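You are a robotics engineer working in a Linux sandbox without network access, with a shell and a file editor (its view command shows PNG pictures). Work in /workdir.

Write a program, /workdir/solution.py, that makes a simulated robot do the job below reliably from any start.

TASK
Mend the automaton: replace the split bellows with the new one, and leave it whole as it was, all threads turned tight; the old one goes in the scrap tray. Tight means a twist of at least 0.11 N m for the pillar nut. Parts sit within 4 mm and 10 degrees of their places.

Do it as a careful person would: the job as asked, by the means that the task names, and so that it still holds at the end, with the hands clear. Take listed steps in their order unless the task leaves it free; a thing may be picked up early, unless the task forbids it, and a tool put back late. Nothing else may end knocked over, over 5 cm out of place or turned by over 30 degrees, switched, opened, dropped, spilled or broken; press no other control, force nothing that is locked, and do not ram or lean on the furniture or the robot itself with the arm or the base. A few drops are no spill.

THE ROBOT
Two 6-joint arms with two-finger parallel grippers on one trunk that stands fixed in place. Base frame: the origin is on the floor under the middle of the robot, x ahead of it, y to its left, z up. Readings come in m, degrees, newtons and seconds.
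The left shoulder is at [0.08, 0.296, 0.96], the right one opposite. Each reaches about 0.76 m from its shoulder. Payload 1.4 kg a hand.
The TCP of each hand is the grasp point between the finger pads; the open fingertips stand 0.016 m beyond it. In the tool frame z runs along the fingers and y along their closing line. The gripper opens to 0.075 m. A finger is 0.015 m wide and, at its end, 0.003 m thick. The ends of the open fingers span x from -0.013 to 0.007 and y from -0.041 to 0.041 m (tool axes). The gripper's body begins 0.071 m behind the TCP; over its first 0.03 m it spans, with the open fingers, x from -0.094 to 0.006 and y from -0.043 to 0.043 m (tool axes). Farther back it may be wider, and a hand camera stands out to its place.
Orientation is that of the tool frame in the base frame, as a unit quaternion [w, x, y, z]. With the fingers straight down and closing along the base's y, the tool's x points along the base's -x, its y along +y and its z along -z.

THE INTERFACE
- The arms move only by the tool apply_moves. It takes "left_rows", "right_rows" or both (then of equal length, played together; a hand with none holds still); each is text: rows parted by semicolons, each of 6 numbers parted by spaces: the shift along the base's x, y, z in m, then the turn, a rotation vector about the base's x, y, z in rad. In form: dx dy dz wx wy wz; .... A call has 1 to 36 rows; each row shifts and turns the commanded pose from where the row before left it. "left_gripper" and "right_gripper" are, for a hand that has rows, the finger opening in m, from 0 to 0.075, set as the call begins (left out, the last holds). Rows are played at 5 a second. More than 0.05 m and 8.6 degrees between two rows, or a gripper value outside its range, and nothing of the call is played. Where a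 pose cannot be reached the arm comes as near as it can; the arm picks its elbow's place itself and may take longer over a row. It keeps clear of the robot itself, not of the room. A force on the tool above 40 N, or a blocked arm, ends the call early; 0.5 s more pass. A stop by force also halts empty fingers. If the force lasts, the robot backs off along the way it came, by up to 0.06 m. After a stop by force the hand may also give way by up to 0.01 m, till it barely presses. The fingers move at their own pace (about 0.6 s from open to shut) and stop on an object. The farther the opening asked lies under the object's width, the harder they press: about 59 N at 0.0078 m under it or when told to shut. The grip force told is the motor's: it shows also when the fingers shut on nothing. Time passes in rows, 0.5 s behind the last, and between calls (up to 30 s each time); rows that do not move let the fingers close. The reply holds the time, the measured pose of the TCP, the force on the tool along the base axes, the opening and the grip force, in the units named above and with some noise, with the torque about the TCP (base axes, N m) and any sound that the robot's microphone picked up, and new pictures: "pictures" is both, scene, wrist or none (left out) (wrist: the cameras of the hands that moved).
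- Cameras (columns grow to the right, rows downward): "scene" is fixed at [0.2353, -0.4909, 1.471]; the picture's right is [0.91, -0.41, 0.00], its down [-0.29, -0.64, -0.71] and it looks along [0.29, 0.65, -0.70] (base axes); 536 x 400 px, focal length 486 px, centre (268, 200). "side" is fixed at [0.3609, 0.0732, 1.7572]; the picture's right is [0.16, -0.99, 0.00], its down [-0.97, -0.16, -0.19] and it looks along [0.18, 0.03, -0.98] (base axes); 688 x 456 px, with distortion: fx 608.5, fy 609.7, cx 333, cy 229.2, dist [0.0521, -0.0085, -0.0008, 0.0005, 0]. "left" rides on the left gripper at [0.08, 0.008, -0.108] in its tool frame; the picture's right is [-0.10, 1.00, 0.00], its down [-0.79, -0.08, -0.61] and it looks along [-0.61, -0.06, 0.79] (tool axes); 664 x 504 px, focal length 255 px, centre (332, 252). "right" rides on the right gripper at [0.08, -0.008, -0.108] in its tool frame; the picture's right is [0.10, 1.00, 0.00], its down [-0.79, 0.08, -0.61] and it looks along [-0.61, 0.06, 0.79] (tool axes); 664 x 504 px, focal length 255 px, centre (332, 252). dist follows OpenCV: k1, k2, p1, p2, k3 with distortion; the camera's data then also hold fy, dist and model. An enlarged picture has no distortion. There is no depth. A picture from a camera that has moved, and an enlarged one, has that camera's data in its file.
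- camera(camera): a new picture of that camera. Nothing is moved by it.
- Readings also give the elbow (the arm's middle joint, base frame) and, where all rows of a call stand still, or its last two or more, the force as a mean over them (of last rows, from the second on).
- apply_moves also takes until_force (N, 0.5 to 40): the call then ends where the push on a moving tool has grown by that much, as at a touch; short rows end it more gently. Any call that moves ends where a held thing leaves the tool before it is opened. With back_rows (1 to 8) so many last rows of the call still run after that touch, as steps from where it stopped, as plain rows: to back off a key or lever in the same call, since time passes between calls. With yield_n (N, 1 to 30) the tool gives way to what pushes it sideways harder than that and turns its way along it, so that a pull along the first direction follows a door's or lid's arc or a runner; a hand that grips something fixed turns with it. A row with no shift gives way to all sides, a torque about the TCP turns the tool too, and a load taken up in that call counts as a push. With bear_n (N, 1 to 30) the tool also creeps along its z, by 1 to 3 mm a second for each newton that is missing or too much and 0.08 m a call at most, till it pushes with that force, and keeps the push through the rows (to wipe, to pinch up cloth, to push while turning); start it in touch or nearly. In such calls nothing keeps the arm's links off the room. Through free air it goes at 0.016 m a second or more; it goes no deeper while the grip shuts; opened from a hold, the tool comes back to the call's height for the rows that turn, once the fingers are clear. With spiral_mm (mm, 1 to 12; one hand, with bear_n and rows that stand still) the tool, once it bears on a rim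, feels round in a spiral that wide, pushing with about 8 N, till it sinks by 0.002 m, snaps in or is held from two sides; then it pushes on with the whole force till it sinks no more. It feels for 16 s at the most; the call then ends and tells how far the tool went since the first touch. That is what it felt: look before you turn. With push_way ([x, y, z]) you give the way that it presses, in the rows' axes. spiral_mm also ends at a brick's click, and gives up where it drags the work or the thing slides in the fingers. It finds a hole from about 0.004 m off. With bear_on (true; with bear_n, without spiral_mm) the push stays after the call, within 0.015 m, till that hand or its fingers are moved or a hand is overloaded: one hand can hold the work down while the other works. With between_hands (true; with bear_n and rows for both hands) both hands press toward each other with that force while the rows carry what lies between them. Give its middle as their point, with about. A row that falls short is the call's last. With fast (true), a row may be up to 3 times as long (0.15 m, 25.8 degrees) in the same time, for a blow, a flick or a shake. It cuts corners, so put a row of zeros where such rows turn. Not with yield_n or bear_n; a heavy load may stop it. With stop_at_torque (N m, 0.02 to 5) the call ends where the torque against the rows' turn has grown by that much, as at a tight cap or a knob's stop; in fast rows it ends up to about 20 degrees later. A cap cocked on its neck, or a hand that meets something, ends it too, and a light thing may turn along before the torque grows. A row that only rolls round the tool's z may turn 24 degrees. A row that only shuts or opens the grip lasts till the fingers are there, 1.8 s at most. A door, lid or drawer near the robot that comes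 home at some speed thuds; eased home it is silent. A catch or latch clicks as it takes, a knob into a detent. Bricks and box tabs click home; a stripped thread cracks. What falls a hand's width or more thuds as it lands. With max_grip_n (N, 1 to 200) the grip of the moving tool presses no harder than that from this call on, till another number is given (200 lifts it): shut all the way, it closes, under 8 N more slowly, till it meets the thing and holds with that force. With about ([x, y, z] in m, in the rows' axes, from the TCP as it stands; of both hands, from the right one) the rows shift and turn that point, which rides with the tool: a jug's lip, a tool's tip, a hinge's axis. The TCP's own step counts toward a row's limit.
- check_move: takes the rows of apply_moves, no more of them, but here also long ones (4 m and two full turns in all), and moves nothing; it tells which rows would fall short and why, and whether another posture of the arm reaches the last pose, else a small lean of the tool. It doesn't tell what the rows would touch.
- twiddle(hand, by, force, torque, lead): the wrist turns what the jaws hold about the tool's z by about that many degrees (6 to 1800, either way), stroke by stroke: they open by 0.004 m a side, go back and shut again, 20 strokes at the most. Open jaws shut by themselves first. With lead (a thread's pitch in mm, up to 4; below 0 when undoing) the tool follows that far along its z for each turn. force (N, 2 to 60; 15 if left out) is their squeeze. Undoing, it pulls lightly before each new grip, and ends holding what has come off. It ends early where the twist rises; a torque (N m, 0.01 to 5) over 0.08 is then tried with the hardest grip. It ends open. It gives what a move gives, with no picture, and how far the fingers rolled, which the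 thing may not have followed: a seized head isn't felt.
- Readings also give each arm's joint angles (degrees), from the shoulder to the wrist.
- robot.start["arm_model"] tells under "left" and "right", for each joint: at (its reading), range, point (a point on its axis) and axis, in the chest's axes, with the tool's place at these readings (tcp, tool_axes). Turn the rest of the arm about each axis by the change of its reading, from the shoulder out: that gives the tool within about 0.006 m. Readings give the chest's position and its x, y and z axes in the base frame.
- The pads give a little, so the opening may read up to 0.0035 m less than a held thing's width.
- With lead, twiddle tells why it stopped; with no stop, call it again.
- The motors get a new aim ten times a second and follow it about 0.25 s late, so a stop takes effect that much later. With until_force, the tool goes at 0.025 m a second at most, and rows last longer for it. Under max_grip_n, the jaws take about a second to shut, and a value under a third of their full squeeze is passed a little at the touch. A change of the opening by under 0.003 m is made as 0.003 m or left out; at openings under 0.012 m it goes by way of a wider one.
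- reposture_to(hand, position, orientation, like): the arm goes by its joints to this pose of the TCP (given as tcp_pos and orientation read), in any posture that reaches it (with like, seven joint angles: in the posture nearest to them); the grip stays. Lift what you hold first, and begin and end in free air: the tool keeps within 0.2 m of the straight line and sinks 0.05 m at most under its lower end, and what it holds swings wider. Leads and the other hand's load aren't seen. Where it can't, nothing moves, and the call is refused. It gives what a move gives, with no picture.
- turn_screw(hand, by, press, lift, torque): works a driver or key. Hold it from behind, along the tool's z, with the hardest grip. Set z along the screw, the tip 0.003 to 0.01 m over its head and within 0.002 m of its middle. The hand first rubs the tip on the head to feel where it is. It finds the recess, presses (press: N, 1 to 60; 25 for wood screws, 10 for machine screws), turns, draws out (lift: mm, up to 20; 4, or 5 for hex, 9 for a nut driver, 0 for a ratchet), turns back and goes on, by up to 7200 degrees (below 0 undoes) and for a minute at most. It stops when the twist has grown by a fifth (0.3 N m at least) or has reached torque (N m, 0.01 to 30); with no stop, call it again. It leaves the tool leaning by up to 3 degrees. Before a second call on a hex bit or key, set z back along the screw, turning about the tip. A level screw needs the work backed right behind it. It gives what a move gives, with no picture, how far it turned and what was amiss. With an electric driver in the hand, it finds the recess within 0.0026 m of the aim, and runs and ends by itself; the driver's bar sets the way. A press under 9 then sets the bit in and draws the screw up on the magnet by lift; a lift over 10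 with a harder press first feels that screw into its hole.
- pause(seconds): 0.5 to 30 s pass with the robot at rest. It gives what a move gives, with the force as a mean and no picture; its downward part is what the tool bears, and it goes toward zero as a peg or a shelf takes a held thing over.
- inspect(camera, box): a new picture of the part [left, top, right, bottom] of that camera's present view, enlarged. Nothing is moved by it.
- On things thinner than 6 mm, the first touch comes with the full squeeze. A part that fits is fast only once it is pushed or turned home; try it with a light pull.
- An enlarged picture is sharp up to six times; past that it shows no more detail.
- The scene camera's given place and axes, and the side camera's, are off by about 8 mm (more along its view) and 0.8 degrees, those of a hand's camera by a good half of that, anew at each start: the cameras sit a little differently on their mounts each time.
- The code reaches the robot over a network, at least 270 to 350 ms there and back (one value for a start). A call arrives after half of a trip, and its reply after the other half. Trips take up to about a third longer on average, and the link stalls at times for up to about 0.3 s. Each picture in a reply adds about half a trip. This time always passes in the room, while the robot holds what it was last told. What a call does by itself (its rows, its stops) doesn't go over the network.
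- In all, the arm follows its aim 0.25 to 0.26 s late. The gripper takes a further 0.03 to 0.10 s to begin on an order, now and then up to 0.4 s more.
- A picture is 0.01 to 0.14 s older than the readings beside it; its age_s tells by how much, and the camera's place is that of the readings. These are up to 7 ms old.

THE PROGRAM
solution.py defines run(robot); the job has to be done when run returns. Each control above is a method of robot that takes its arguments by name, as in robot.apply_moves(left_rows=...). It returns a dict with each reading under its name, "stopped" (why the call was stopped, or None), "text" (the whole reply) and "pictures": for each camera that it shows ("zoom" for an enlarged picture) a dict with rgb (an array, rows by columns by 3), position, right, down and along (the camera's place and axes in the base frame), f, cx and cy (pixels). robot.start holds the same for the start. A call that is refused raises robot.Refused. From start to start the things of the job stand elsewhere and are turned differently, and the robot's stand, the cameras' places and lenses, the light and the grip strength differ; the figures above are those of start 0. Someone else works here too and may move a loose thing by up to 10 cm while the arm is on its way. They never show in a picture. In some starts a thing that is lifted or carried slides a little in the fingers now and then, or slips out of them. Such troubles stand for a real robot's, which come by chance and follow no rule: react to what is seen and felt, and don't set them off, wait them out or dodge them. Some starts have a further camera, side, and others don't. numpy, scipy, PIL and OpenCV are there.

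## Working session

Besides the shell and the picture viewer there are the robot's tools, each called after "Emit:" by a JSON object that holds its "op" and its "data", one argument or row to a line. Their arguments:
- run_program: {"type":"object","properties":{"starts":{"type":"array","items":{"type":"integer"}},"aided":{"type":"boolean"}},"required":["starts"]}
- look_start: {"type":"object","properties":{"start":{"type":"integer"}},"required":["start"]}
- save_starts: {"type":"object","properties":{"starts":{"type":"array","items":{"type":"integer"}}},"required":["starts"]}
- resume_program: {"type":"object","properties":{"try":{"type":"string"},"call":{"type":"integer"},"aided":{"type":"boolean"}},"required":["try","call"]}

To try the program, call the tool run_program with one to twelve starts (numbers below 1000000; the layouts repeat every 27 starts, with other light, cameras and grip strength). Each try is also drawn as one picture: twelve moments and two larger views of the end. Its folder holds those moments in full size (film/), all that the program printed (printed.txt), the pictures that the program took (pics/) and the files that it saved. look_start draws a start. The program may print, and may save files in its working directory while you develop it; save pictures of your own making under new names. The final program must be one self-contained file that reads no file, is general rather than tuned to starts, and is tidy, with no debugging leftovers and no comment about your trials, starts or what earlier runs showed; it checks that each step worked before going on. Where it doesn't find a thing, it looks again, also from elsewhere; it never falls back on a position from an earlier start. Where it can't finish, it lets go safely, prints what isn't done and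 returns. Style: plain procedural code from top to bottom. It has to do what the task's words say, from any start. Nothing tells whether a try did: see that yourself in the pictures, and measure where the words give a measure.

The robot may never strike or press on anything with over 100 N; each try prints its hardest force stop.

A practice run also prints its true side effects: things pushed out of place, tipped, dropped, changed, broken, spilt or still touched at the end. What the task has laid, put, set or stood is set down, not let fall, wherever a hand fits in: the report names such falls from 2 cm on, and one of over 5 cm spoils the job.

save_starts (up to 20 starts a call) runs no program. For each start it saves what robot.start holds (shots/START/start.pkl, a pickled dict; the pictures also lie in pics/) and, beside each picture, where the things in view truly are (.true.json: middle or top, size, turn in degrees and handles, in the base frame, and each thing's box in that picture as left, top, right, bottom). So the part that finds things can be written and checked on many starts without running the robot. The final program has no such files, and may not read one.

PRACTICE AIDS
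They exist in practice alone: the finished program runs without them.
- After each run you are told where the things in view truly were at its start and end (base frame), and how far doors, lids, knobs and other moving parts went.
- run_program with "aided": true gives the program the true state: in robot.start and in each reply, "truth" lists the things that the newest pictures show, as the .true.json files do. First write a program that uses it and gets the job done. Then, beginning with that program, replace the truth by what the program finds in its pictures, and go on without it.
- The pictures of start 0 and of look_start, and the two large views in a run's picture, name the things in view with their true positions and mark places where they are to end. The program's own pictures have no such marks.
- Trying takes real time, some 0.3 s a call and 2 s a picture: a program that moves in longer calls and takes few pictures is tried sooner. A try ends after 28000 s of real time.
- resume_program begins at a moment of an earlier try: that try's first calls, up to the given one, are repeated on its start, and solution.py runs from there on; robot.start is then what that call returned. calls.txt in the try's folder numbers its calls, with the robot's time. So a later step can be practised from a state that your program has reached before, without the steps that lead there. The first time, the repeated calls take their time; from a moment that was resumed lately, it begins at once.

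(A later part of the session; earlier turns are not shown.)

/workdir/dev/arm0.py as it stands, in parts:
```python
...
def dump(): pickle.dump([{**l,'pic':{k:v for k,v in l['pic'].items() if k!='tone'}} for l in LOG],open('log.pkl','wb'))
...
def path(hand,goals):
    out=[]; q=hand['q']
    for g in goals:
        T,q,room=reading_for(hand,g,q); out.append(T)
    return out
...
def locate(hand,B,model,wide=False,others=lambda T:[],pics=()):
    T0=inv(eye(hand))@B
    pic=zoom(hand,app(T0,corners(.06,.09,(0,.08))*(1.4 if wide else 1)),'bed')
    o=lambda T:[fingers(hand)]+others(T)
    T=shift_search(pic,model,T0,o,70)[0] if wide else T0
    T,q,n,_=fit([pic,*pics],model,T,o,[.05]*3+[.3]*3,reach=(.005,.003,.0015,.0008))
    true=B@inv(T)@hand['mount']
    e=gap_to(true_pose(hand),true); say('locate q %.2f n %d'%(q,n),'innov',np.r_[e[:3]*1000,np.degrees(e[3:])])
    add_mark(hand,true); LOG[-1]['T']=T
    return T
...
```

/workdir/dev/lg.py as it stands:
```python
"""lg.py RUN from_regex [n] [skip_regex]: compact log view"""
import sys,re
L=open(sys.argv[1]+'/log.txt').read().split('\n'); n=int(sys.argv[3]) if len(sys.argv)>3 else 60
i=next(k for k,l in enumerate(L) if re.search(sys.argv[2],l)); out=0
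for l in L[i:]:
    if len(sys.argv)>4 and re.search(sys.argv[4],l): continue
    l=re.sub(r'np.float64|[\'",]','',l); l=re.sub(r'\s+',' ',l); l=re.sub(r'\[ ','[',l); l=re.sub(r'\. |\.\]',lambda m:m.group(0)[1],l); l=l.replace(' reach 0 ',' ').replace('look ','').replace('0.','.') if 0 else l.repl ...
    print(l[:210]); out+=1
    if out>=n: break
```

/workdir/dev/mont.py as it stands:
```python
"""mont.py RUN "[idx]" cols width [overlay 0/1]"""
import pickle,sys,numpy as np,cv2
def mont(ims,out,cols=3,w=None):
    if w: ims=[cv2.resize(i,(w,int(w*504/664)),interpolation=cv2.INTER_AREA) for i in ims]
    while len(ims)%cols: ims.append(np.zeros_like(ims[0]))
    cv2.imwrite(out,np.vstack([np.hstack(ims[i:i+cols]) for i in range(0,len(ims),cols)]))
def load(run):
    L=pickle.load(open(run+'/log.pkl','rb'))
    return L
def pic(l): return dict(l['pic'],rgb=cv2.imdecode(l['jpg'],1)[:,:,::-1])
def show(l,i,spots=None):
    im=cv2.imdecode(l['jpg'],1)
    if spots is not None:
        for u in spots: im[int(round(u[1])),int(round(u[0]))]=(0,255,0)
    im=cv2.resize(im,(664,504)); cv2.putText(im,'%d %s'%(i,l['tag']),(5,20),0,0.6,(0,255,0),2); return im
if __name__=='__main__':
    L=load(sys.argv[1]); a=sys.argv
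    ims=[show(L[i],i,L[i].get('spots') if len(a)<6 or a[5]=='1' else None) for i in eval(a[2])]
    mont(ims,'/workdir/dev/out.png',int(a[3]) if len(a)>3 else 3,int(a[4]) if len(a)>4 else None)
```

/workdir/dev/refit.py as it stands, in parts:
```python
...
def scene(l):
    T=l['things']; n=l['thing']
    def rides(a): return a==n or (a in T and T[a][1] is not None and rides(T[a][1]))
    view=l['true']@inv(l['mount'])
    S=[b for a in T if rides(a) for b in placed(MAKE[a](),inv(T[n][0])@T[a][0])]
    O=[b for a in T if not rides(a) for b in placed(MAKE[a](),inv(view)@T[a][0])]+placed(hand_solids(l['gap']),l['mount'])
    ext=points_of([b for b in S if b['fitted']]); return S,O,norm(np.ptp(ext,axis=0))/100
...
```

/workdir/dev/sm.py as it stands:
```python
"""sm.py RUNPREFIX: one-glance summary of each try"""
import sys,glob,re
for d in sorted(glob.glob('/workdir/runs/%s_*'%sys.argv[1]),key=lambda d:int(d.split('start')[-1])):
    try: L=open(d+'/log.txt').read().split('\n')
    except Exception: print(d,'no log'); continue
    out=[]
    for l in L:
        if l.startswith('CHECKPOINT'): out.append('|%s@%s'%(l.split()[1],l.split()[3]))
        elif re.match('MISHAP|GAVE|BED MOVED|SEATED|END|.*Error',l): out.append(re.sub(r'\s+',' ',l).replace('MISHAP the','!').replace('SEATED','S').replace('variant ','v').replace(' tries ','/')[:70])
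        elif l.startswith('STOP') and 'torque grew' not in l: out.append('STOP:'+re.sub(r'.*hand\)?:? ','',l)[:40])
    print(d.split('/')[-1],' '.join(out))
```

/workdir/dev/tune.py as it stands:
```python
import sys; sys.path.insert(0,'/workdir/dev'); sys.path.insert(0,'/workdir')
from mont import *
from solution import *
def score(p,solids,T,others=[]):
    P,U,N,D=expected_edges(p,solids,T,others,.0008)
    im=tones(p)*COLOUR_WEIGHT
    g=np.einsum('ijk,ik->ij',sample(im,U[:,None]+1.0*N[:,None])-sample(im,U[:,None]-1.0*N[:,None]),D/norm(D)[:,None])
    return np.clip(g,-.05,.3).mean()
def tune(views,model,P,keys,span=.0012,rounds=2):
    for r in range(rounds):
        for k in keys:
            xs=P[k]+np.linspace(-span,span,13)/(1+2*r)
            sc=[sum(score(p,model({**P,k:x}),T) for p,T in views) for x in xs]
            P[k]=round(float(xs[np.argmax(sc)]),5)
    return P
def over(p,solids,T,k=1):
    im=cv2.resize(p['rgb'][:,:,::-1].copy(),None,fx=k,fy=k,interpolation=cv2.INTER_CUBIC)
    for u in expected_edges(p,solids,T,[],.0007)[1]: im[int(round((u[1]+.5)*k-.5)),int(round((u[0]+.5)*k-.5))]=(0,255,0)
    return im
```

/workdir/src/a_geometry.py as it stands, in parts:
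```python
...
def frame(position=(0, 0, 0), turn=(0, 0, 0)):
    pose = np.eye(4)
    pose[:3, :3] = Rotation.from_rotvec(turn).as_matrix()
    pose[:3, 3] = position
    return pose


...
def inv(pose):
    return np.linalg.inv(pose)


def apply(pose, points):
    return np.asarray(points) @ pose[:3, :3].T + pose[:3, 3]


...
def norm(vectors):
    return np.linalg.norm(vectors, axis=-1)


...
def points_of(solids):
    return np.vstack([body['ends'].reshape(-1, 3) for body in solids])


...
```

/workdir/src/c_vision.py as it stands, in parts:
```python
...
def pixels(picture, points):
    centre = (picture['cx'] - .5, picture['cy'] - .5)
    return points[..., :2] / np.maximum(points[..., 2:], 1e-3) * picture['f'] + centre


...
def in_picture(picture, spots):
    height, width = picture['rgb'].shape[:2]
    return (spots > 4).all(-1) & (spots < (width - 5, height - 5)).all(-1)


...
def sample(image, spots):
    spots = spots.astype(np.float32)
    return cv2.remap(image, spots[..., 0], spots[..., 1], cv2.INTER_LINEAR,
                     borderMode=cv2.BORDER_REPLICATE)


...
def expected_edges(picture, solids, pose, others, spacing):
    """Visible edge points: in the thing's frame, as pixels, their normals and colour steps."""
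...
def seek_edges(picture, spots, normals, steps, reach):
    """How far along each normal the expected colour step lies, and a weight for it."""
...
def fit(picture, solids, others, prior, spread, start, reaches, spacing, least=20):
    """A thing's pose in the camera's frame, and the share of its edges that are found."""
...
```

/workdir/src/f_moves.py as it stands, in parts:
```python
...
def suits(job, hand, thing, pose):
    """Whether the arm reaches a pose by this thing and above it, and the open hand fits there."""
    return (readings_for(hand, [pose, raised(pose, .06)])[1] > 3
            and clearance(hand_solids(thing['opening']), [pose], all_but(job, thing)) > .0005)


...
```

View /workdir/dev/out.png

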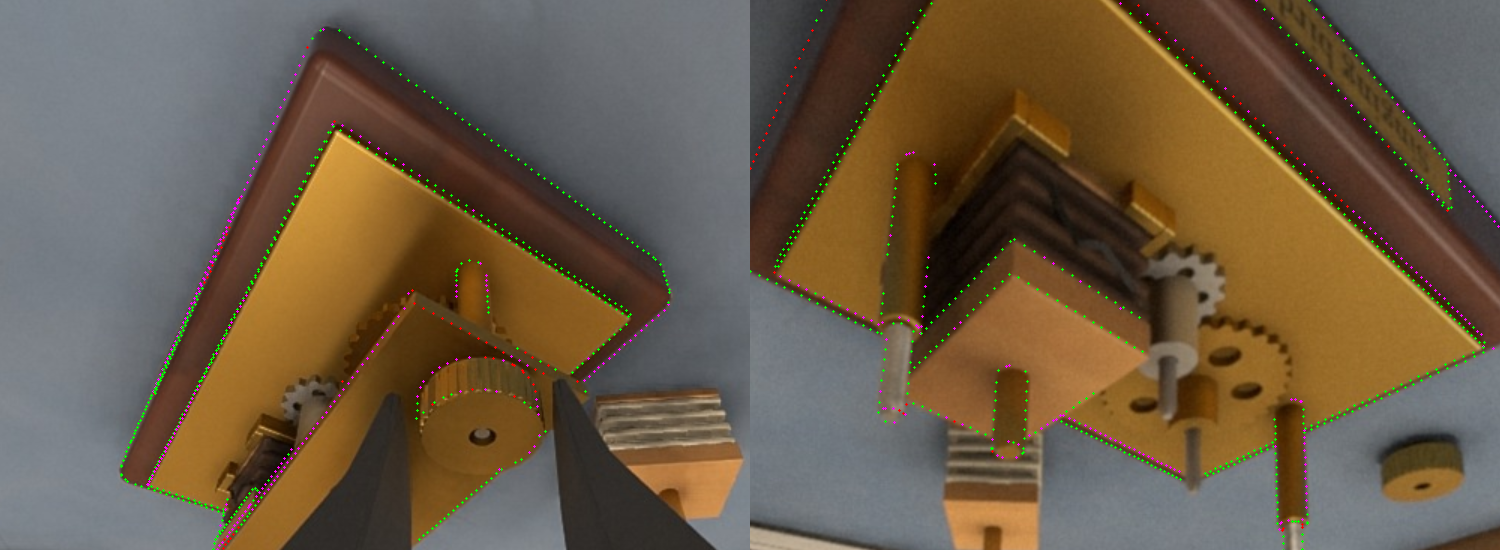

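```bash
cd /workdir && cat > dev/t_gate.py <<'E'
import sys; sys.path.insert(0,'dev')
from refit import *
import glob,random
random.seed(1); rng=np.random.default_rng(1); R=[]
def quals(p,S,O,pose,sp):
    P,U,N,D=expected_edges(p,S,pose,O,sp)
    if len(P)<40: return None
    scale=p['f']/np.median(apply(pose,P)[:,2]); off,w=seek_edges(p,U,N,D,int(max(3,.4*max(sp,.001)*scale))); W=np.minimum(norm(D),.8)**2
    return [np.average((w>0)&(abs(off)<max(a,b*scale)),weights=W) for a,b in ((1.05,.0005),(1.5,.0006),(2,.0008))]
for r in sorted(glob.glob('runs/015_*'))[int(sys.argv[1])::2]:
    L=[l for l in load(r) if l.get('quality',0)>.62]
    for l in random.sample(L,45):
        p=pic(l); S,O,sp=scene(l); q=quals(p,S,O,l['pose'],sp)
        if q is None: continue
        R.append((l['thing'],0,*q))
        for k in range(3):
            d=rng.normal(size=3); d*=rng.uniform(.003,.012)/norm(d); pr=l['pose']@frame(d,rng.normal(size=3)*.02)
            pose,_=fit(p,S,O,pr,np.repeat((.02,.1),3),pr,np.array([2.2,1.4,.7,.4])*max(sp,.001),sp)
            pts=points_of(S); e=np.abs(pixels(p,apply(pose,pts))-pixels(p,apply(l['pose'],pts))); vis=in_picture(p,pixels(p,apply(l['pose'],pts)))
            err=np.mean(norm(e[vis]))*np.median(apply(pose,pts)[:,2])/p['f']; q=quals(p,S,O,pose,sp)
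            if q is not None and err>.001: R.append((l['thing'],err,*q))
pickle.dump(R,open('/tmp/gate%s.pkl'%sys.argv[1],'wb'))
E
(python3 dev/t_gate.py 0 & python3 dev/t_gate.py 1; wait) 2>&1 | tail -3; python3 - <<'E'
import pickle,numpy as np
np.set_printoptions(precision=2,suppress=True)
R=sum([pickle.load(open('/tmp/gate%d.pkl'%i,'rb')) for i in (0,1)],[])
for name,sel in (('bed',lambda n:n=='bed'),('other',lambda n:n!='bed')):
  A=np.array([r[1:] for r in R if sel(r[0])])
  for k in range(3):
    g,m,b=A[A[:,0]==0,k+1],A[(A[:,0]>0)&(A[:,0]<.0025),k+1],A[A[:,0]>=.0025,k+1]
    print(name,k,'good',len(g),np.percentile(g,[0,2,10,50]),'1-2.5mm',len(m),np.percentile(m,[50,90,100]),'bad',len(b),np.percentile(b,[50,90,98,100]))
E
python3 dev/lg.py runs/015_start7 "put_in plate" 60 "^ lift|go height|TR|bed q 0.[89]|SPIRAL" | cut -c1-150 | sed -n '9,36p'
```

```text
bed 0 good 230 [0.56 0.59 0.63 0.77] 1-2.5mm 51 [0.65 0.84 0.92] bad 334 [0.4  0.69 0.88 0.96]
bed 1 good 230 [0.63 0.65 0.72 0.84] 1-2.5mm 51 [0.71 0.89 0.94] bad 334 [0.43 0.72 0.92 0.97]
bed 2 good 230 [0.71 0.76 0.83 0.93] 1-2.5mm 51 [0.77 0.92 0.98] bad 334 [0.48 0.76 0.93 0.99]
other 0 good 130 [0.64 0.72 0.87 0.96] 1-2.5mm 31 [0.66 0.9  0.94] bad 244 [0.26 0.67 0.88 0.96]
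other 1 good 130 [0.65 0.76 0.89 0.97] 1-2.5mm 31 [0.66 0.92 0.98] bad 244 [0.26 0.69 0.89 0.97]
other 2 good 130 [0.65 0.84 0.89 0.98] 1-2.5mm 31 [0.72 0.97 0.99] bad 244 [0.26 0.73 0.9  0.98]
 sink t 887.2 pinch [-121.4 40.5 8.8] yaw 90 lag [0.4 1 -2.6] F [-0.6 0.5 3.7] Tz 0.0 gap 0.0617 
 sink t 888.3 pinch [-121.5 40.2 8.7] yaw 89 lag [0.8 1.1 -4.5] F [-1.6 1.3 4.4] Tz -0.03 gap 0.0617 
 closed t 890.0 pinch [-119.8 39.4 8.9] yaw 89 lag [-0.9 1.9 -4.7] F [-0.7 0.1 3.9] Tz 0.02 gap 0.0456 thing [-120.8 9 0.1 -0 -0 -0.5] 
 #97 l plate q 0.86 reach 0.002 [-0.3 -0.7 -0.1 -1.2 -0.4 -0.9]
 #99 l plate q 0.95 reach 0.002 [0.1 0.3 -0.1 -0.4 0.4 0 ]
 #101 l plate q 0.00 reach 0.002 [-0.1 -0.1 -0.1 0.3 -0 -0 ]
 #102 l plate q 0.00 reach 0.008 [-0.1 -0.3 -0.1 0.5 -0.1 -0 ]
 #103 l plate q 0.85 reach 0.008 [0.5 1.3 1.1 4.6 0.8 0.4]
 aim t 910.8 pinch [2 34 95.8] yaw 91 lag [3 -4.6 7.1] F [3.2 -0.5 -2.8] Tz 0.02 gap 0.0456 thing [2.7 3.8 91 -2.4 0 0.3] 
 aim t 912.7 pinch [2.2 26.2 95.6] yaw 90 lag [1.3 0.6 3.2] F [9.3 0.4 -0.4] Tz -0.07 gap 0.0456 thing [2.7 -4 90.5 -1.8 -0.5 -0.1] 
 aim t 914.6 pinch [1.9 26.5 94.2] yaw 90 lag [-0.7 2.4 -0.2] F [8.0 -1.1 -0.5] Tz -0.02 gap 0.0456 thing [2.5 -3.7 88.9 -1.4 -0.5 0 ] 
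 aim t 916.5 pinch [1.6 26.6 92.1] yaw 90 lag [-2.2 3.8 -2.2] F [1.8 -0.1 0.5] Tz -0.01 gap 0.0456 thing [2.3 -3.5 86.7 -1.3 -0.5 0.2] 
 aim t 918.4 pinch [1.9 26.7 91.1] yaw 90 lag [-3.9 5.4 -4.1] F [1.5 -0.5 0.8] Tz 0.03 gap 0.0456 thing [2.5 -3.3 85.3 -0.3 -0.6 -0 ] 
 aim t 920.4 pinch [1.6 27.1 87.2] yaw 90 lag [-5.8 6 -3.1] F [3.3 -1.1 0.7] Tz 0.08 gap 0.0456 thing [2.3 -2.9 81.4 -0.5 -0.7 0.3] 
 sink t 922.4 pinch [0.1 26.5 86.8] yaw 90 lag [-5.2 7.9 -4.8] F [-10.1 1.3 0.0] Tz 0.07 gap 0.0456 thing [0.7 -3.5 80.9 -0.2 -0.3 0.1] 
 sink t 923.5 pinch [0.9 27.4 86.7] yaw 90 lag [-6.1 8.4 -6.6] F [4.8 -1.7 2.1] Tz 0.07 gap 0.0456 thing [1.5 -2.6 80.8 -0.2 -0.5 0.2] 
 sink t 924.5 pinch [0.2 27.3 86.2] yaw 90 lag [-6 9.4 -8.2] F [-8.0 1.0 1.8] Tz 0.09 gap 0.0456 thing [0.8 -2.7 80.3 -0.1 -0.6 -0.2] 
 sink t 925.6 pinch [0.7 28.4 86.6] yaw 90 lag [-6.8 9.4 -10.5] F [0.5 -0.3 2.4] Tz 0.06 gap 0.0456 thing [1.3 -1.6 80.7 -0.2 -0.7 -0.1] 
 stall t 925.6 pinch [0.6 27.8 87.1] yaw 90 lag [-6.8 9.4 -10.5] F [0.5 -0.3 2.4] Tz 0.06 gap 0.0456 thing [1.2 -2.2 81.2 -0.2 -0.7 -0.1] 
 spiral t 943.9 pinch [1 26.8 86.1] yaw 89 lag [0 0 0] F [-5.0 0.4 3.6] Tz -0.01 gap 0.0456 thing [1.3 -3.4 80.8 -1.3 -1.5 -0.8] 
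 sink t 945.0 pinch [1.5 27.6 86.8] yaw 90 lag [-0.5 -0.9 -2.6] F [4.6 -0.7 4.9] Tz 0.02 gap 0.0456 thing [1.8 -2.5 81.5 -1.3 -1.7 -0.7] 
 sink t 946.0 pinch [1.3 27.2 86.5] yaw 90 lag [-0.3 -0.4 -4.3] F [-0.7 0.1 6.0] Tz -0.03 gap 0.0456 thing [1.6 -3 81.2 -1.3 -1.7 -0.7] 
 sink t 947.1 pinch [1.7 27 86.2] yaw 90 lag [-0.7 -0.3 -6 ] F [1.8 -0.7 8.5] Tz -0.01 gap 0.0456 thing [2.1 -3.1 80.9 -1.4 -1.7 -0.6] 
 stall t 947.1 pinch [2 28 87.2] yaw 90 lag [-0.7 -0.3 -6 ] F [1.8 -0.7 8.5] Tz -0.01 gap 0.0456 thing [2.3 -2.1 82 -1.4 -1.7 -0.6] 
 spiral t 965.0 pinch [3.2 29.4 87.7] yaw 90 lag [0 0 0] F [2.6 -0.7 5.0] Tz -0.01 gap 0.0456 thing [3.6 -0.7 82.3 -1.1 -1.6 -0.6] 
 sink t 966.0 pinch [3.1 29.3 87.6] yaw 90 lag [0.1 0.1 -1.9] F [3.9 0.4 5.6] Tz -0.01 gap 0.0456 thing [3.5 -0.7 82.1 -1 -1.6 -0.6] 
 sink t 967.1 pinch [3.1 29.2 87.5] yaw 90 lag [0.1 0.2 -3.8] F [3.9 -0.4 5.5] Tz 0.07 gap 0.0456 thing [3.5 -0.8 82 -1 -1.6 -0.6] 
 sink t 968.2 pinch [2.7 28.1 87.4] yaw 89 lag [0.5 1.3 -5.7] F [6.1 -0.3 8.1] Tz -0.04 gap 0.0456 thing [3 -2.1 82.2 -1.4 -1.8 -0.8] 
```

```bash
cd /workdir
python3 dev/lg.py runs/015_start16 "put_in plate" 300 "^ lift|^ sink|SPIRAL|go height" | sed 's/ lag .*thing/ thing/; s/(movement/(mv/' | cut -c1-130 | awk 'NR>8' | grep -v "bed q 0.[89].*reach 0.0[01]" | head -64
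```

```text
 #96 l plate q 0.98 reach 0.002 [0.1 -0.5 -0.6 -0.6 -0.1 -0.2]
 TR [(top plate [0.35 0.027 0.78] -89.0 0) (mv [0.48 0.04 0.779] -90.0 0)]
 #97 l bed q 1.00 reach 0.012 [-2.8 -1.1 1.2 -0.2 -1.5 -0.1]
 #98 l plate q 0.95 reach 0.002 [-0.2 -0.5 -0.5 -0.2 -0.1 0.2]
 TR [(top plate [0.483 0.036 0.858] -89.0 0) (mv [0.48 0.04 0.779] -90.0 0)]
MISHAP the plate has moved in the fingers
 TR [(top plate [0.483 0.036 0.858] -89.0 0) (mv [0.48 0.04 0.779] -90.0 0)]
===== put_in plate 782.7
 #99 l bed q 0.00 reach 0.012 [0 0 0 0 0 -0]
 #100 l bed q 0.00 reach 0.025 [0 0 0 0 0 -0]
 #101 l bed q 0.00 reach 0.05 [0 0 0 0 0 -0]
 comb 0.14 [482.3 38.32 0.26]
 comb 0.11 [534.3 42.32 6.26]
 comb 0.10 [614.3 30.32 18.26]
FOUND bed [480.35 40.74 739.79 -0 -0 0.44]
MISHAP the hand cant reach a place for the plate
 TR [(top plate [0.372 0.041 0.959] -1.0 10) (mv [0.48 0.04 0.779] -90.0 0)]
===== put_in plate 793.0
SPOT [-130.28 10.58 -0.32 0 0 29.08]
 #105 l bed q 0.79 reach 0.012 [1.5 0.8 -1.3 0.2 -0.3 0.4]
 #107 l plate q 0.98 reach 0.002 [0.7 -0.6 0.4 0.5 0.3 0.1]
 TR [(top plate [0.353 0.05 0.794] -60.0 0) (mv [0.48 0.04 0.779] -90.0 0)]
 open t 826.9 pinch [-120.9 -6.5 7.7] yaw -61 thing [-129.6 10.7 0.6 -0 -0.1 29.1] 
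 #108 l plate q 0.99 reach 0.005 [-0.3 0.1 0.3 0.5 -0.3 -0.2]
HOLD plate yaw -61 tilt 10
 #110 l plate q 0.99 reach 0.012 [-0.9 1.2 1.1 -0.1 -0.3 0 ]
 #111 l plate q 0.99 reach 0.005 [1.5 0.5 -1 -0 -0.5 0.2]
 #112 l plate q 0.99 reach 0.005 [-0.1 -0.7 -0.2 -0.2 -0.8 0.1]
 round t 845.5 pinch [-120.5 -6.2 11.3] yaw -61 thing [-130.7 11.6 1 -0 -0 29.1] 
 closed t 854.0 pinch [-118.8 -6.5 7 ] yaw -61 thing [-130.7 11.6 1 -0 -0 29.1] 
 #113 l plate q 0.98 reach 0.002 [0.1 -0.2 -0.9 -0.8 -0.9 0.8]
 TR [(top plate [0.352 0.049 0.78] -60.0 1) (mv [0.48 0.04 0.779] -90.0 0)]
 #114 l bed q 1.00 reach 0.012 [-1.8 0.2 -0.2 -0.1 -1.2 -0.1]
 #115 l plate q 0.94 reach 0.002 [0.1 0 -0.2 -0.1 0.2 0.1]
 TR [(top plate [0.483 0.037 0.854] -90.0 1) (mv [0.48 0.04 0.779] -90.0 0)]
MISHAP the plate has moved in the fingers
 TR [(top plate [0.483 0.037 0.854] -90.0 1) (mv [0.48 0.04 0.779] -90.0 0)]
===== put_in plate 868.4
SPOT [-130.28 10.58 -0.32 0 0 -0.09]
 #119 l plate q 0.98 reach 0.002 [-0.2 -0.3 -0.5 -0.2 0.1 -0.3]
 TR [(top plate [0.349 0.052 0.787] -90.0 1) (mv [0.48 0.04 0.779] -90.0 0)]
 open t 899.5 pinch [-129.1 -12 8 ] yaw -91 thing [-129.5 9.4 0.6 -0.3 -0.3 -0.1] 
 #120 l plate q 0.93 reach 0.005 [-0.2 -1.3 0.2 -0.2 -0.6 -0.1]
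HOLD plate yaw -90 tilt 10
 #122 l plate q 0.99 reach 0.012 [1.1 0.8 -0 -0.1 -0.4 0 ]
 #123 l plate q 0.99 reach 0.005 [0.8 0.8 -0.7 -0.6 -0.5 0.1]
 #124 l plate q 0.98 reach 0.005 [0.3 -1.6 -0.6 -0.1 -0.4 0.1]
 round t 916.1 pinch [-129.2 -10.9 10.3] yaw -90 thing [-129.2 9.1 -0.1 0 0 0.1] 
 closed t 923.5 pinch [-127.6 -12.1 6.8] yaw -90 thing [-129.2 9.1 -0.1 0 0 0.1] 
MISHAP the hand cant reach a place for the plate
 TR [(top plate [0.351 0.046 0.749] -90.0 0) (mv [0.48 0.04 0.779] -90.0 0)]
===== put_in plate 931.6
SPOT [-130.28 10.58 -0.32 0 0 -0.2 ]
 #128 l plate q 0.97 reach 0.002 [-0.2 -0.6 -0.7 -0.4 -0.4 0.8]
 TR [(top plate [0.352 0.046 0.794] -89.0 1) (mv [0.48 0.04 0.779] -90.0 0)]
 open t 959.9 pinch [-135.6 -9.6 8.5] yaw -91 thing [-131.1 10 1 0.1 0.3 -0.2] 
 #129 l plate q 0.99 reach 0.005 [-0.1 0.8 -0.1 -0.2 -0.7 -0.1]
HOLD plate yaw -90 tilt 10
 #131 l plate q 0.99 reach 0.012 [0.7 -0.1 -0.1 -0.2 -0.5 -0 ]
 #132 l plate q 0.99 reach 0.005 [1.3 -0.5 -0.3 -0.2 -0.6 0.1]
 #133 l plate q 0.99 reach 0.005 [0.2 -0.7 -0.5 -0.3 -0.8 0.1]
 round t 974.5 pinch [-131.3 -10.1 11.6] yaw -91 thing [-131.2 10.3 0.2 -0 -0 -0.2] 
 closed t 983.6 pinch [-128.8 -11.9 7.4] yaw -90 thing [-131.2 10.3 0.2 -0 -0 -0.2] 
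 #134 l plate q 0.99 reach 0.002 [-0.2 -0.1 -0.9 -2 -0.1 0.3]
```

```bash
cd /workdir && python3 dev/lg.py runs/015_start0 "put_in plate" 300 "^ lift|^ sink|SPIRAL|go height|bed q" | sed 's/ lag .*thing/ thing/; s/(movement/(mv/' | cut -c1-110 | awk 'NR>6' | head -40 | grep -v "^ TR"
```

```text
 closed t 1010.1 pinch [-129.2 38.2 10 ] yaw 89 thing [-128.8 7.2 0.5 -0 0 -0.5] 
 #154 l plate q 0.86 reach 0.002 [0.3 -0.9 0.8 -1.5 0 0.2]
 #156 l plate q 0.00 reach 0.002 [0 0 0 0 -0 0]
 #157 l plate q 0.00 reach 0.008 [0 0 0 0 -0 0]
 #158 l plate q 0.83 reach 0.008 [0.5 1.8 -2.9 6.6 0.5 0.3]
 #160 l plate q 0.00 reach 0.002 [0 0 0 -0 0 0]
 #161 l plate q 0.00 reach 0.008 [0 0 0 -0 0 0]
 #162 l plate q 0.83 reach 0.008 [0.8 0.7 0.4 5.7 0.4 0.7]
 aim t 1032.5 pinch [-0.1 30.3 92.3] yaw 89 thing [1 -0.3 88.1 -1.5 0.3 0.4] 
 aim t 1034.5 pinch [0.2 30.2 91 ] yaw 89 thing [1.1 -0.3 86.3 -0.5 0.1 0.1] 
 aim t 1036.5 pinch [0.3 30 88.5] yaw 88 thing [1.1 -0.5 83.6 -0.2 -0.1 -0.1] 
 aim t 1038.3 pinch [-0.2 29.9 85.4] yaw 89 thing [0.8 -0.6 80.4 0.1 -0.3 0.2] 
 aim t 1040.4 pinch [-0 30 86] yaw 89 thing [1 -0.5 80.9 0.1 -0.2 0.3] 
 aim t 1042.3 pinch [0 29.8 85.3] yaw 89 thing [1 -0.7 80.3 0 -0.3 0.1] 
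 stall t 1047.4 pinch [0.7 29.8 84.1] yaw 88 thing [1.5 -0.7 79.2 -0.1 -0.5 -0.3] 
 spiral t 1065.6 pinch [0.4 28.1 83.3] yaw 88 thing [1.2 -2.5 78.9 -1.2 -2.1 -0.5] 
 stall t 1070.0 pinch [0.8 29.7 84.1] yaw 88 thing [1.7 -1 79.9 -1.4 -2.3 -0.4] 
STOP stopped in row 3 (left hand): it sank and bears again or is held from two sides; the commanded pose is no
 spiral t 1083.2 pinch [0.8 33.5 71 ] yaw 89 thing [2.2 2.8 67.5 -2.6 -2.1 0.7] 
MISHAP the plate wont go into its place
===== put_in plate 1090.4
 #172 l plate q 0.84 reach 0.002 [-1 -0.5 -0 -1 0.4 -0.5]
 #174 l plate q 0.71 reach 0.002 [-0.6 0.1 -0.3 0.1 -0.4 -0.7]
 #176 l plate q 0.82 reach 0.002 [0.3 0.1 -0.2 -0 0.1 0.1]
 aim t 1103.5 pinch [1.5 29.2 95.5] yaw 90 thing [1.9 -1.8 89.9 -0.8 -0.8 0.2] 
 aim t 1105.3 pinch [1.6 29.2 95.5] yaw 90 thing [1.9 -1.8 90 -0.8 -0.5 0.2] 
 aim t 1107.2 pinch [1.8 29.2 93.9] yaw 90 thing [2.1 -1.7 88.4 -0.8 -0.5 0.2] 
 aim t 1109.2 pinch [2 29.2 90.5] yaw 90 thing [2.3 -1.7 84.9 -0.6 -0.6 0.1] 
 aim t 1111.0 pinch [2 29.3 89.5] yaw 90 thing [2.3 -1.6 83.8 -0.6 -0.4 0.1] 
 aim t 1113.0 pinch [2.2 29.3 87.7] yaw 90 thing [2.5 -1.5 81.9 -0.3 -0.5 0.1] 
 stall t 1118.1 pinch [1.9 29.4 87.4] yaw 89 thing [2.1 -1.5 81.5 -0.2 -0.5 -0.1] 
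 spiral t 1136.2 pinch [3.3 31.2 86.8] yaw 88 thing [2.7 0.3 81.4 -1.1 -0.6 -1.6] 
 stall t 1140.5 pinch [3 29.3 87.6] yaw 88 thing [2.5 -1.7 82.3 -1.3 -1.3 -1.5] 
```

```bash
cd /workdir && python3 dev/lg.py runs/015_start16 "#134 " 60 "^ lift|SPIRAL|go height" | sed 's/ lag \(.*\) F \(.*\) Tz.*thing/ \1 \2 thing/; s/(movement/(mv/' | cut -c1-140 | head -42 | awk '!/^ sink/ || NR%3==0'; python3 - <<'E'
import sys; sys.path.insert(0,'dev')
from mont import *
ims=[]
for r,idx in (('015_start0',[154,175,176]),('015_start16',[114,115,138])):
    L=load('runs/'+r); ims+=[show(L[i],i,L[i].get('spots')) for i in idx]
mont(ims,'dev/out.png',3,520)
E
```

```text
 #134 l plate q 0.99 reach 0.002 [-0.2 -0.1 -0.9 -2 -0.1 0.3]
 TR [(top plate [0.351 0.048 0.779] -89.0 2) (mv [0.48 0.04 0.779] -90.0 0)]
STOP stopped in row 6 (left hand): the held thing left the tool; the commanded pose is now the measured one []
MISHAP the plate has slipped out of the fingers
 TR [(top plate [0.351 0.048 0.779] -89.0 2) (mv [0.48 0.04 0.779] -90.0 0)]
===== put_in plate 995.9
 #135 l bed q 0.95 reach 0.012 [-0.5 1.1 -0.8 0 -0.1 0 ]
 #136 l plate q 0.14 reach 0.012 [-9.4 -4.1 -4.3 2.1 0 -3.9]
 #137 l plate q 0.99 reach 0.025 [-19.2 2.4 2.3 0 -0.4 -3.7]
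HOLD plate yaw 87 tilt 20
 #138 l bed q 0.88 reach 0.012 [0.4 1.6 -0.3 -0 -0.4 -0.2]
 #139 l plate q 0.76 reach 0.012 [0.8 -0.4 -0.5 -3.3 0.3 -0.3]
 #140 l plate q 0.92 reach 0.005 [-0.9 -7.3 3.2 -0.4 0.3 0.4]
 #141 l plate q 0.90 reach 0.005 [-1 0.5 -2.7 -1.6 -0.3 -0.3]
 round t 1023.0 pinch [-126.9 36 11.4] yaw 86 [-1.1 -0.6 -1.1] [-1.3 0.5 0.6] thing [-128.8 5.5 -0.7 -0 -0 -3.8] 
 sink t 1026.3 pinch [-126.9 36.1 7.8] yaw 86 lag [-1.1 -0.2 -3.5] F [-1.6 1.7 4.4] Tz -0.05 gap 0.0623 
 closed t 1030.4 pinch [-125.3 35 7.8] yaw 86 [-2.7 1 -7.5] [-2.4 2.2 5.3] thing [-128.8 5.5 -0.7 -0 -0 -3.8] 
 #142 l plate q 0.87 reach 0.002 [-0.7 -1.3 0.1 -1.7 -0.2 -1.2]
 TR [(top plate [0.353 0.042 0.779] -94.0 0) (mv [0.48 0.04 0.779] -90.0 0)]
 #143 l bed q 0.99 reach 0.012 [-0.4 -0.7 0.5 0.3 0.1 -0.1]
 #144 l plate q 1.00 reach 0.002 [-0.1 -0.1 -0.2 0.2 0.3 -0 ]
 TR [(top plate [0.48 0.036 0.857] -90.0 1) (mv [0.48 0.04 0.779] -90.0 0)]
 #145 l bed q 0.98 reach 0.005 [0.7 1.2 -1.1 0.1 0.1 0.2]
 #146 l plate q 1.00 reach 0.002 [-0 -0.1 -0 0.1 0 0 ]
 TR [(top plate [0.481 0.039 0.836] -89.0 2) (mv [0.48 0.04 0.779] -90.0 0)]
 #147 l bed q 0.98 reach 0.005 [-1 -1.4 1.1 0.2 -0.1 -0.1]
 aim t 1050.8 pinch [0.4 31.2 94.7] yaw 91 [3.9 -6.9 9.6] [1.9 -1.0 -2.4] thing [0.3 0.2 85.1 0.3 -0.1 0.2] 
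 sink t 1054.0 pinch [0.1 30.5 90.3] yaw 91 [4.2 -6.3 9.9] [-6.3 2.8 -0.7] thing [-0.1 -0.4 80.6 0.4 0.1 -0 ] 
 sink t 1057.3 pinch [1.4 29.5 89.2] yaw 91 [2.5 -5.1 5.1] [5.7 -1.2 -0.5] thing [1.3 -1.5 80 -0.6 -0.4 -0 ] 
 #148 l bed q 1.00 reach 0.005 [0.5 0.6 0.7 -0 -0.1 0.1]
 stall t 1059.4 pinch [2.2 29.7 88.7] yaw 91 [1 -3.5 2.2] [0.1 0.1 0.2] thing [2.2 -1.4 79.6 -0.7 -0.6 0 ] 
 spiral t 1077.7 pinch [4 32.9 86.3] yaw 90 [0 0 0] [-6.2 0.8 4.0] thing [3.4 1.1 80 -5.8 -2.1 -1.3] 
 sink t 1078.8 pinch [4.2 32.9 86.4] yaw 90 [-0.2 0 -2 ] [-2.1 1.4 6.7] thing [3.7 1.1 80 -5.8 -2.2 -1.1] 
```

View /workdir/dev/out.png

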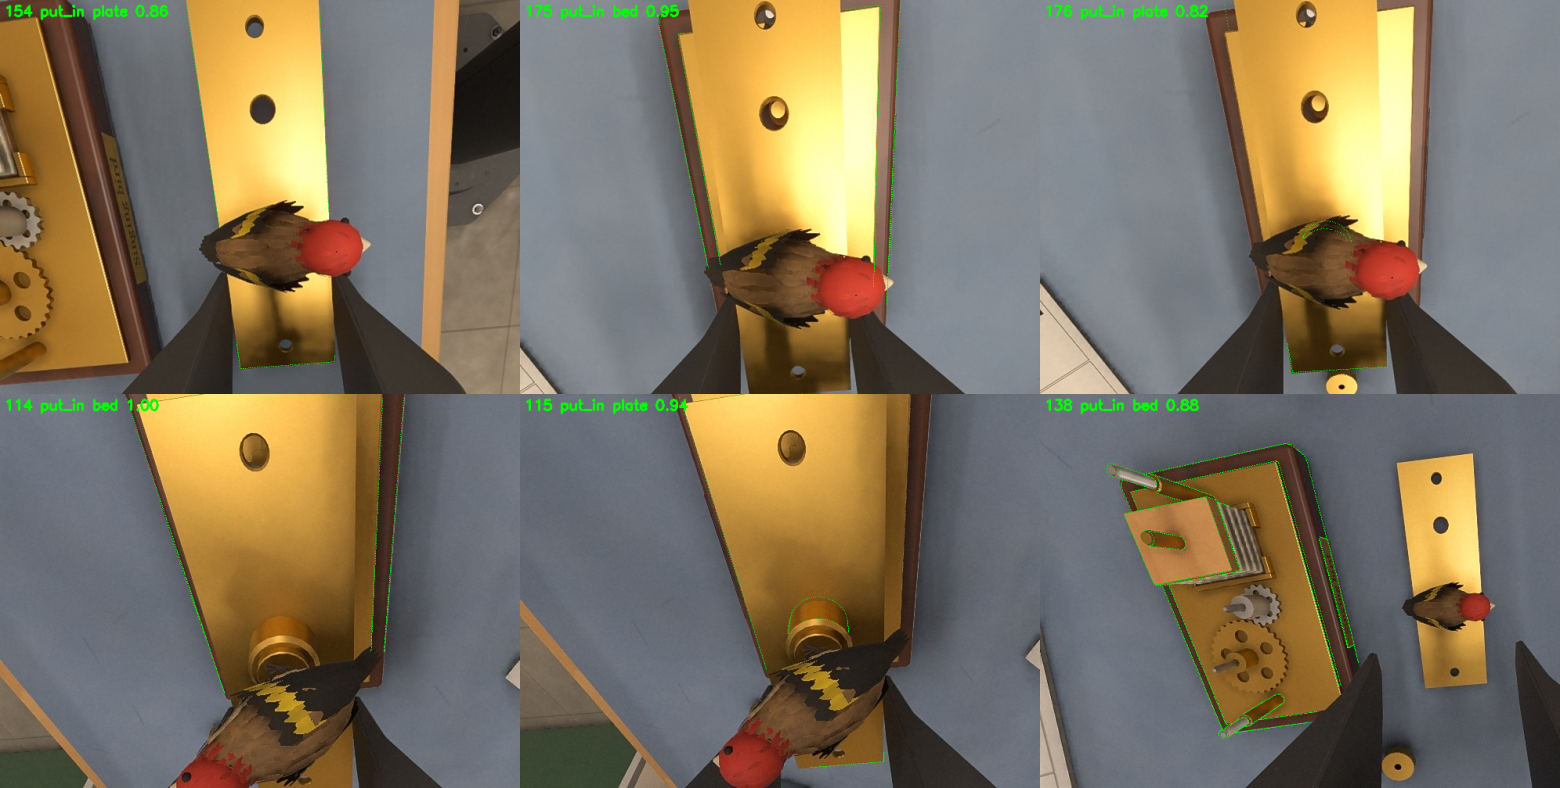

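```bash
cd /workdir
python3 - <<'E'
import sys; sys.path.insert(0,'dev')
from refit import *
for r in ('015_start5','015_start2','015_start3'):
    L=load('runs/'+r); print(r)
    for i,l in enumerate(L):
        if l.get('thing')=='plate' and l['things']['plate'][1]=='left':
            p=pic(l); S,O,sp=scene(l); pose=l['pose']
            for k in range(3): pose,q=fit(p,S,O,pose,np.repeat((.004,.1),3),pose,np.array([2.2,1.4,.7,.4])*sp,sp)
            T=inv(pose)@l['mount']; n=len(expected_edges(p,S,pose,O,sp)[0])
            tt=[t for t in l['truth'] if t['name']=='top plate'][0]
            print(' ',i,'q %.2f n %d'%(q,n),'lowest tip in plate frame',(apply(T,(.007,0,.0165))*1000).round(1),'tilt %.1f'%np.degrees(np.arctan2(-T[1,2],-T[2,2])),'gap',l['gap'],tt['centre'],tt['tilt'])
E
python3 dev/lg.py runs/015_start5 "put_in plate" 300 | grep -B9 "held thing" | cut -c1-170
```

```text
015_start5
  78 q 0.98 n 216 lowest tip in plate frame [ 0.  -0.7 -4.5] tilt 0.8 gap 0.0456 [0.353, 0.04, 0.793] 1
  114 q 0.99 n 221 lowest tip in plate frame [ 0.  -4.3  0.1] tilt 0.8 gap 0.0454 [0.352, 0.038, 0.781] 1
  116 q 0.82 n 181 lowest tip in plate frame [ 0.5 -5.3 -0.4] tilt 0.4 gap 0.0454 [0.482, 0.088, 0.857] 1
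  118 q 0.94 n 138 lowest tip in plate frame [ 0.4 -4.6  1.1] tilt -1.0 gap 0.0454 [0.481, 0.089, 0.837] 1
  120 q 0.97 n 180 lowest tip in plate frame [-0.1 -4.2 -0.7] tilt 1.2 gap 0.0454 [0.481, 0.09, 0.887] 1
  122 q 0.95 n 182 lowest tip in plate frame [ 0.4 -4.6  1.2] tilt -0.8 gap 0.0454 [0.484, 0.087, 0.852] 3
  126 q 0.99 n 222 lowest tip in plate frame [ 0.1 -4.2  0.5] tilt 0.5 gap 0.0454 [0.347, 0.042, 0.799] 3
  132 q 0.98 n 219 lowest tip in plate frame [ 0.  -1.5 -0.1] tilt 0.4 gap 0.0454 [0.352, 0.04, 0.779] 0
  134 q 0.90 n 107 lowest tip in plate frame [ 0.4 -0.6  3.4] tilt -1.9 gap 0.0454 [0.484, 0.087, 0.858] 1
  138 q 0.98 n 221 lowest tip in plate frame [ 0.2 -1.5  0.4] tilt 0.1 gap 0.0454 [0.345, 0.046, 0.794] 4
  150 q 0.99 n 218 lowest tip in plate frame [-0.  -2.7 -0.1] tilt 0.2 gap 0.0454 [0.348, 0.041, 0.779] 1
  152 q 0.86 n 105 lowest tip in plate frame [ 0.3 -1.9  3.1] tilt -1.9 gap 0.0454 [0.483, 0.088, 0.857] 1
  156 q 0.99 n 219 lowest tip in plate frame [ 0.1 -2.6  0.2] tilt -0.1 gap 0.0454 [0.344, 0.046, 0.79] 3
  162 q 0.98 n 220 lowest tip in plate frame [-0.  -2.2 -0.2] tilt 0.1 gap 0.0454 [0.351, 0.038, 0.78] 1
  164 q 0.86 n 106 lowest tip in plate frame [ 0.2 -1.4  3.2] tilt -2.2 gap 0.0454 [0.485, 0.088, 0.858] 1
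  167 q 0.98 n 221 lowest tip in plate frame [ 0.1 -2.2  0.1] tilt -0.1 gap 0.0454 [0.352, 0.04, 0.794] 1
015_start2
  63 q 0.95 n 213 lowest tip in plate frame [ 0.2 -2.1 -4.7] tilt 0.9 gap 0.0455 [0.311, 0.023, 0.796] 1
  92 q 0.97 n 220 lowest tip in plate frame [ 0.  -2.  -0.5] tilt 0.5 gap 0.0452 [0.31, 0.019, 0.781] 1
  94 q 0.92 n 155 lowest tip in plate frame [ 0.5 -0.8  1.5] tilt -0.8 gap 0.0452 [0.427, 0.039, 0.858] 1
  96 q 0.94 n 155 lowest tip in plate frame [ 0.6 -2.1  0.6] tilt -0.6 gap 0.0452 [0.428, 0.038, 0.889] 1
  98 q 0.97 n 135 lowest tip in plate frame [ 0.2 -2.   1.2] tilt -0.9 gap 0.0452 [0.434, 0.04, 0.857] 2
  106 q 0.97 n 221 lowest tip in plate frame [-0.  -2.  -0.7] tilt 0.7 gap 0.0452 [0.316, 0.264, 0.794] 2
  112 q 0.97 n 219 lowest tip in plate frame [-0.1 -1.7 -0.8] tilt 0.5 gap 0.0452 [0.319, 0.265, 0.781] 1
  114 q 0.90 n 108 lowest tip in plate frame [ 0.1 -0.6  3.3] tilt -2.0 gap 0.0452 [0.43, 0.037, 0.853] 1
  118 q 0.97 n 222 lowest tip in plate frame [ 0.2 -1.7 -0.2] tilt 0.2 gap 0.0452 [0.31, 0.022, 0.79] 1
  124 q 0.95 n 221 lowest tip in plate frame [ 0.  -2.1 -0.3] tilt 0.3 gap 0.0452 [0.312, 0.021, 0.781] 1
  126 q 0.88 n 109 lowest tip in plate frame [-0.1 -0.3  4.2] tilt -2.7 gap 0.0452 [0.43, 0.037, 0.857] 1
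  130 q 0.97 n 223 lowest tip in plate frame [ 0.2 -2.1 -0.2] tilt 0.3 gap 0.0452 [0.31, 0.043, 0.793] 0
  136 q 0.98 n 221 lowest tip in plate frame [ 0.1 -1.6 -0.3] tilt 0.1 gap 0.0452 [0.311, 0.041, 0.781] 0
  138 q 0.89 n 109 lowest tip in plate frame [ 0.1 -0.6  3.3] tilt -2.1 gap 0.0452 [0.433, 0.037, 0.853] 1
  142 q 0.94 n 223 lowest tip in plate frame [ 0.2 -1.6 -0.2] tilt 0.1 gap 0.0452 [0.308, 0.045, 0.791] 1
  148 q 0.95 n 220 lowest tip in plate frame [ 0.1 -3.4 -0.5] tilt 0.7 gap 0.0452 [0.309, 0.043, 0.78] 0
  150 q 0.83 n 106 lowest tip in plate frame [-0.1 -2.4  3.1] tilt -1.6 gap 0.0452 [0.432, 0.036, 0.856] 1
  153 q 0.93 n 221 lowest tip in plate frame [ 0.1 -3.4 -0.3] tilt 0.6 gap 0.0452 [0.311, 0.023, 0.79] 1
015_start3
  73 q 0.98 n 247 lowest tip in plate frame [ 0.1 -2.6 -6.1] tilt 0.9 gap 0.0456 [0.304, 0.146, 0.797] 1
  107 q 0.97 n 255 lowest tip in plate frame [ 0.1 -2.7 -0.7] tilt 0.8 gap 0.0454 [0.304, 0.141, 0.779] 0
  109 q 0.94 n 152 lowest tip in plate frame [ 0.4 -2.9  0.8] tilt -0.4 gap 0.0454 [0.423, 0.137, 0.856] 1
  111 q 1.00 n 103 lowest tip in plate frame [ 0.  -1.4  3.4] tilt -1.5 gap 0.0454 [0.43, 0.143, 0.837] 1
 #143 l plate q 0.99 reach 0.005 [0.4 -0.8 0.2 0.1 -0.8 0.1]
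 round t 956.9 pinch [-129.1 -60.2 8.8] yaw -90 lag [-1.6 -1.2 -0.4] F [0.8 0.2 0.2] Tz 0.0 gap 0.0624 thing [-129.6 -51.4 -0.7 0 0 -0.2] 
 sink t 958.0 pinch [-128.8 -59.2 7 ] yaw -90 lag [-2.2 -2.4 -0.6] F [-2.8 2.3 1.3] Tz 0.02 gap 0.0624 
 sink t 959.0 pinch [-129.3 -60.7 5.2] yaw -90 lag [-1.9 -1.3 -0.8] F [-1.9 2.3 2.1] Tz -0.02 gap 0.0624 
 sink t 960.1 pinch [-129.1 -60.7 5.2] yaw -90 lag [-2.2 -1.2 -2.8] F [0.5 -1.1 2.9] Tz -0.07 gap 0.0622 
 sink t 961.1 pinch [-128 -60 5.8] yaw -90 lag [-3.5 -1.8 -5.3] F [-1.4 1.9 0.5] Tz 0.08 gap 0.0624 
 sink t 962.2 pinch [-129.1 -61.4 5.1] yaw -90 lag [-3 -0.5 -6.7] F [-1.2 1.1 3.6] Tz -0.02 gap 0.0622 
 closed t 964.0 pinch [-126.8 -61.6 4.8] yaw -90 lag [-5.3 -0.4 -6.4] F [-0.4 0.6 3.7] Tz 0.0 gap 0.0454 thing [-129.6 -51.4 -0.7 0 0 -0.2] 
 lift t 965.8 pinch [-126.8 -61.2 5.3] yaw -90 lag [-5.2 -0.8 1.1] F [1.6 -1.0 0.4] Tz 0.03 gap 0.0454 thing [-126.7 -51 -0.2 0.1 -0.1 -0.2] 
STOP stopped in row 6 (left hand): the held thing left the tool; the commanded pose is now the measured one []
```

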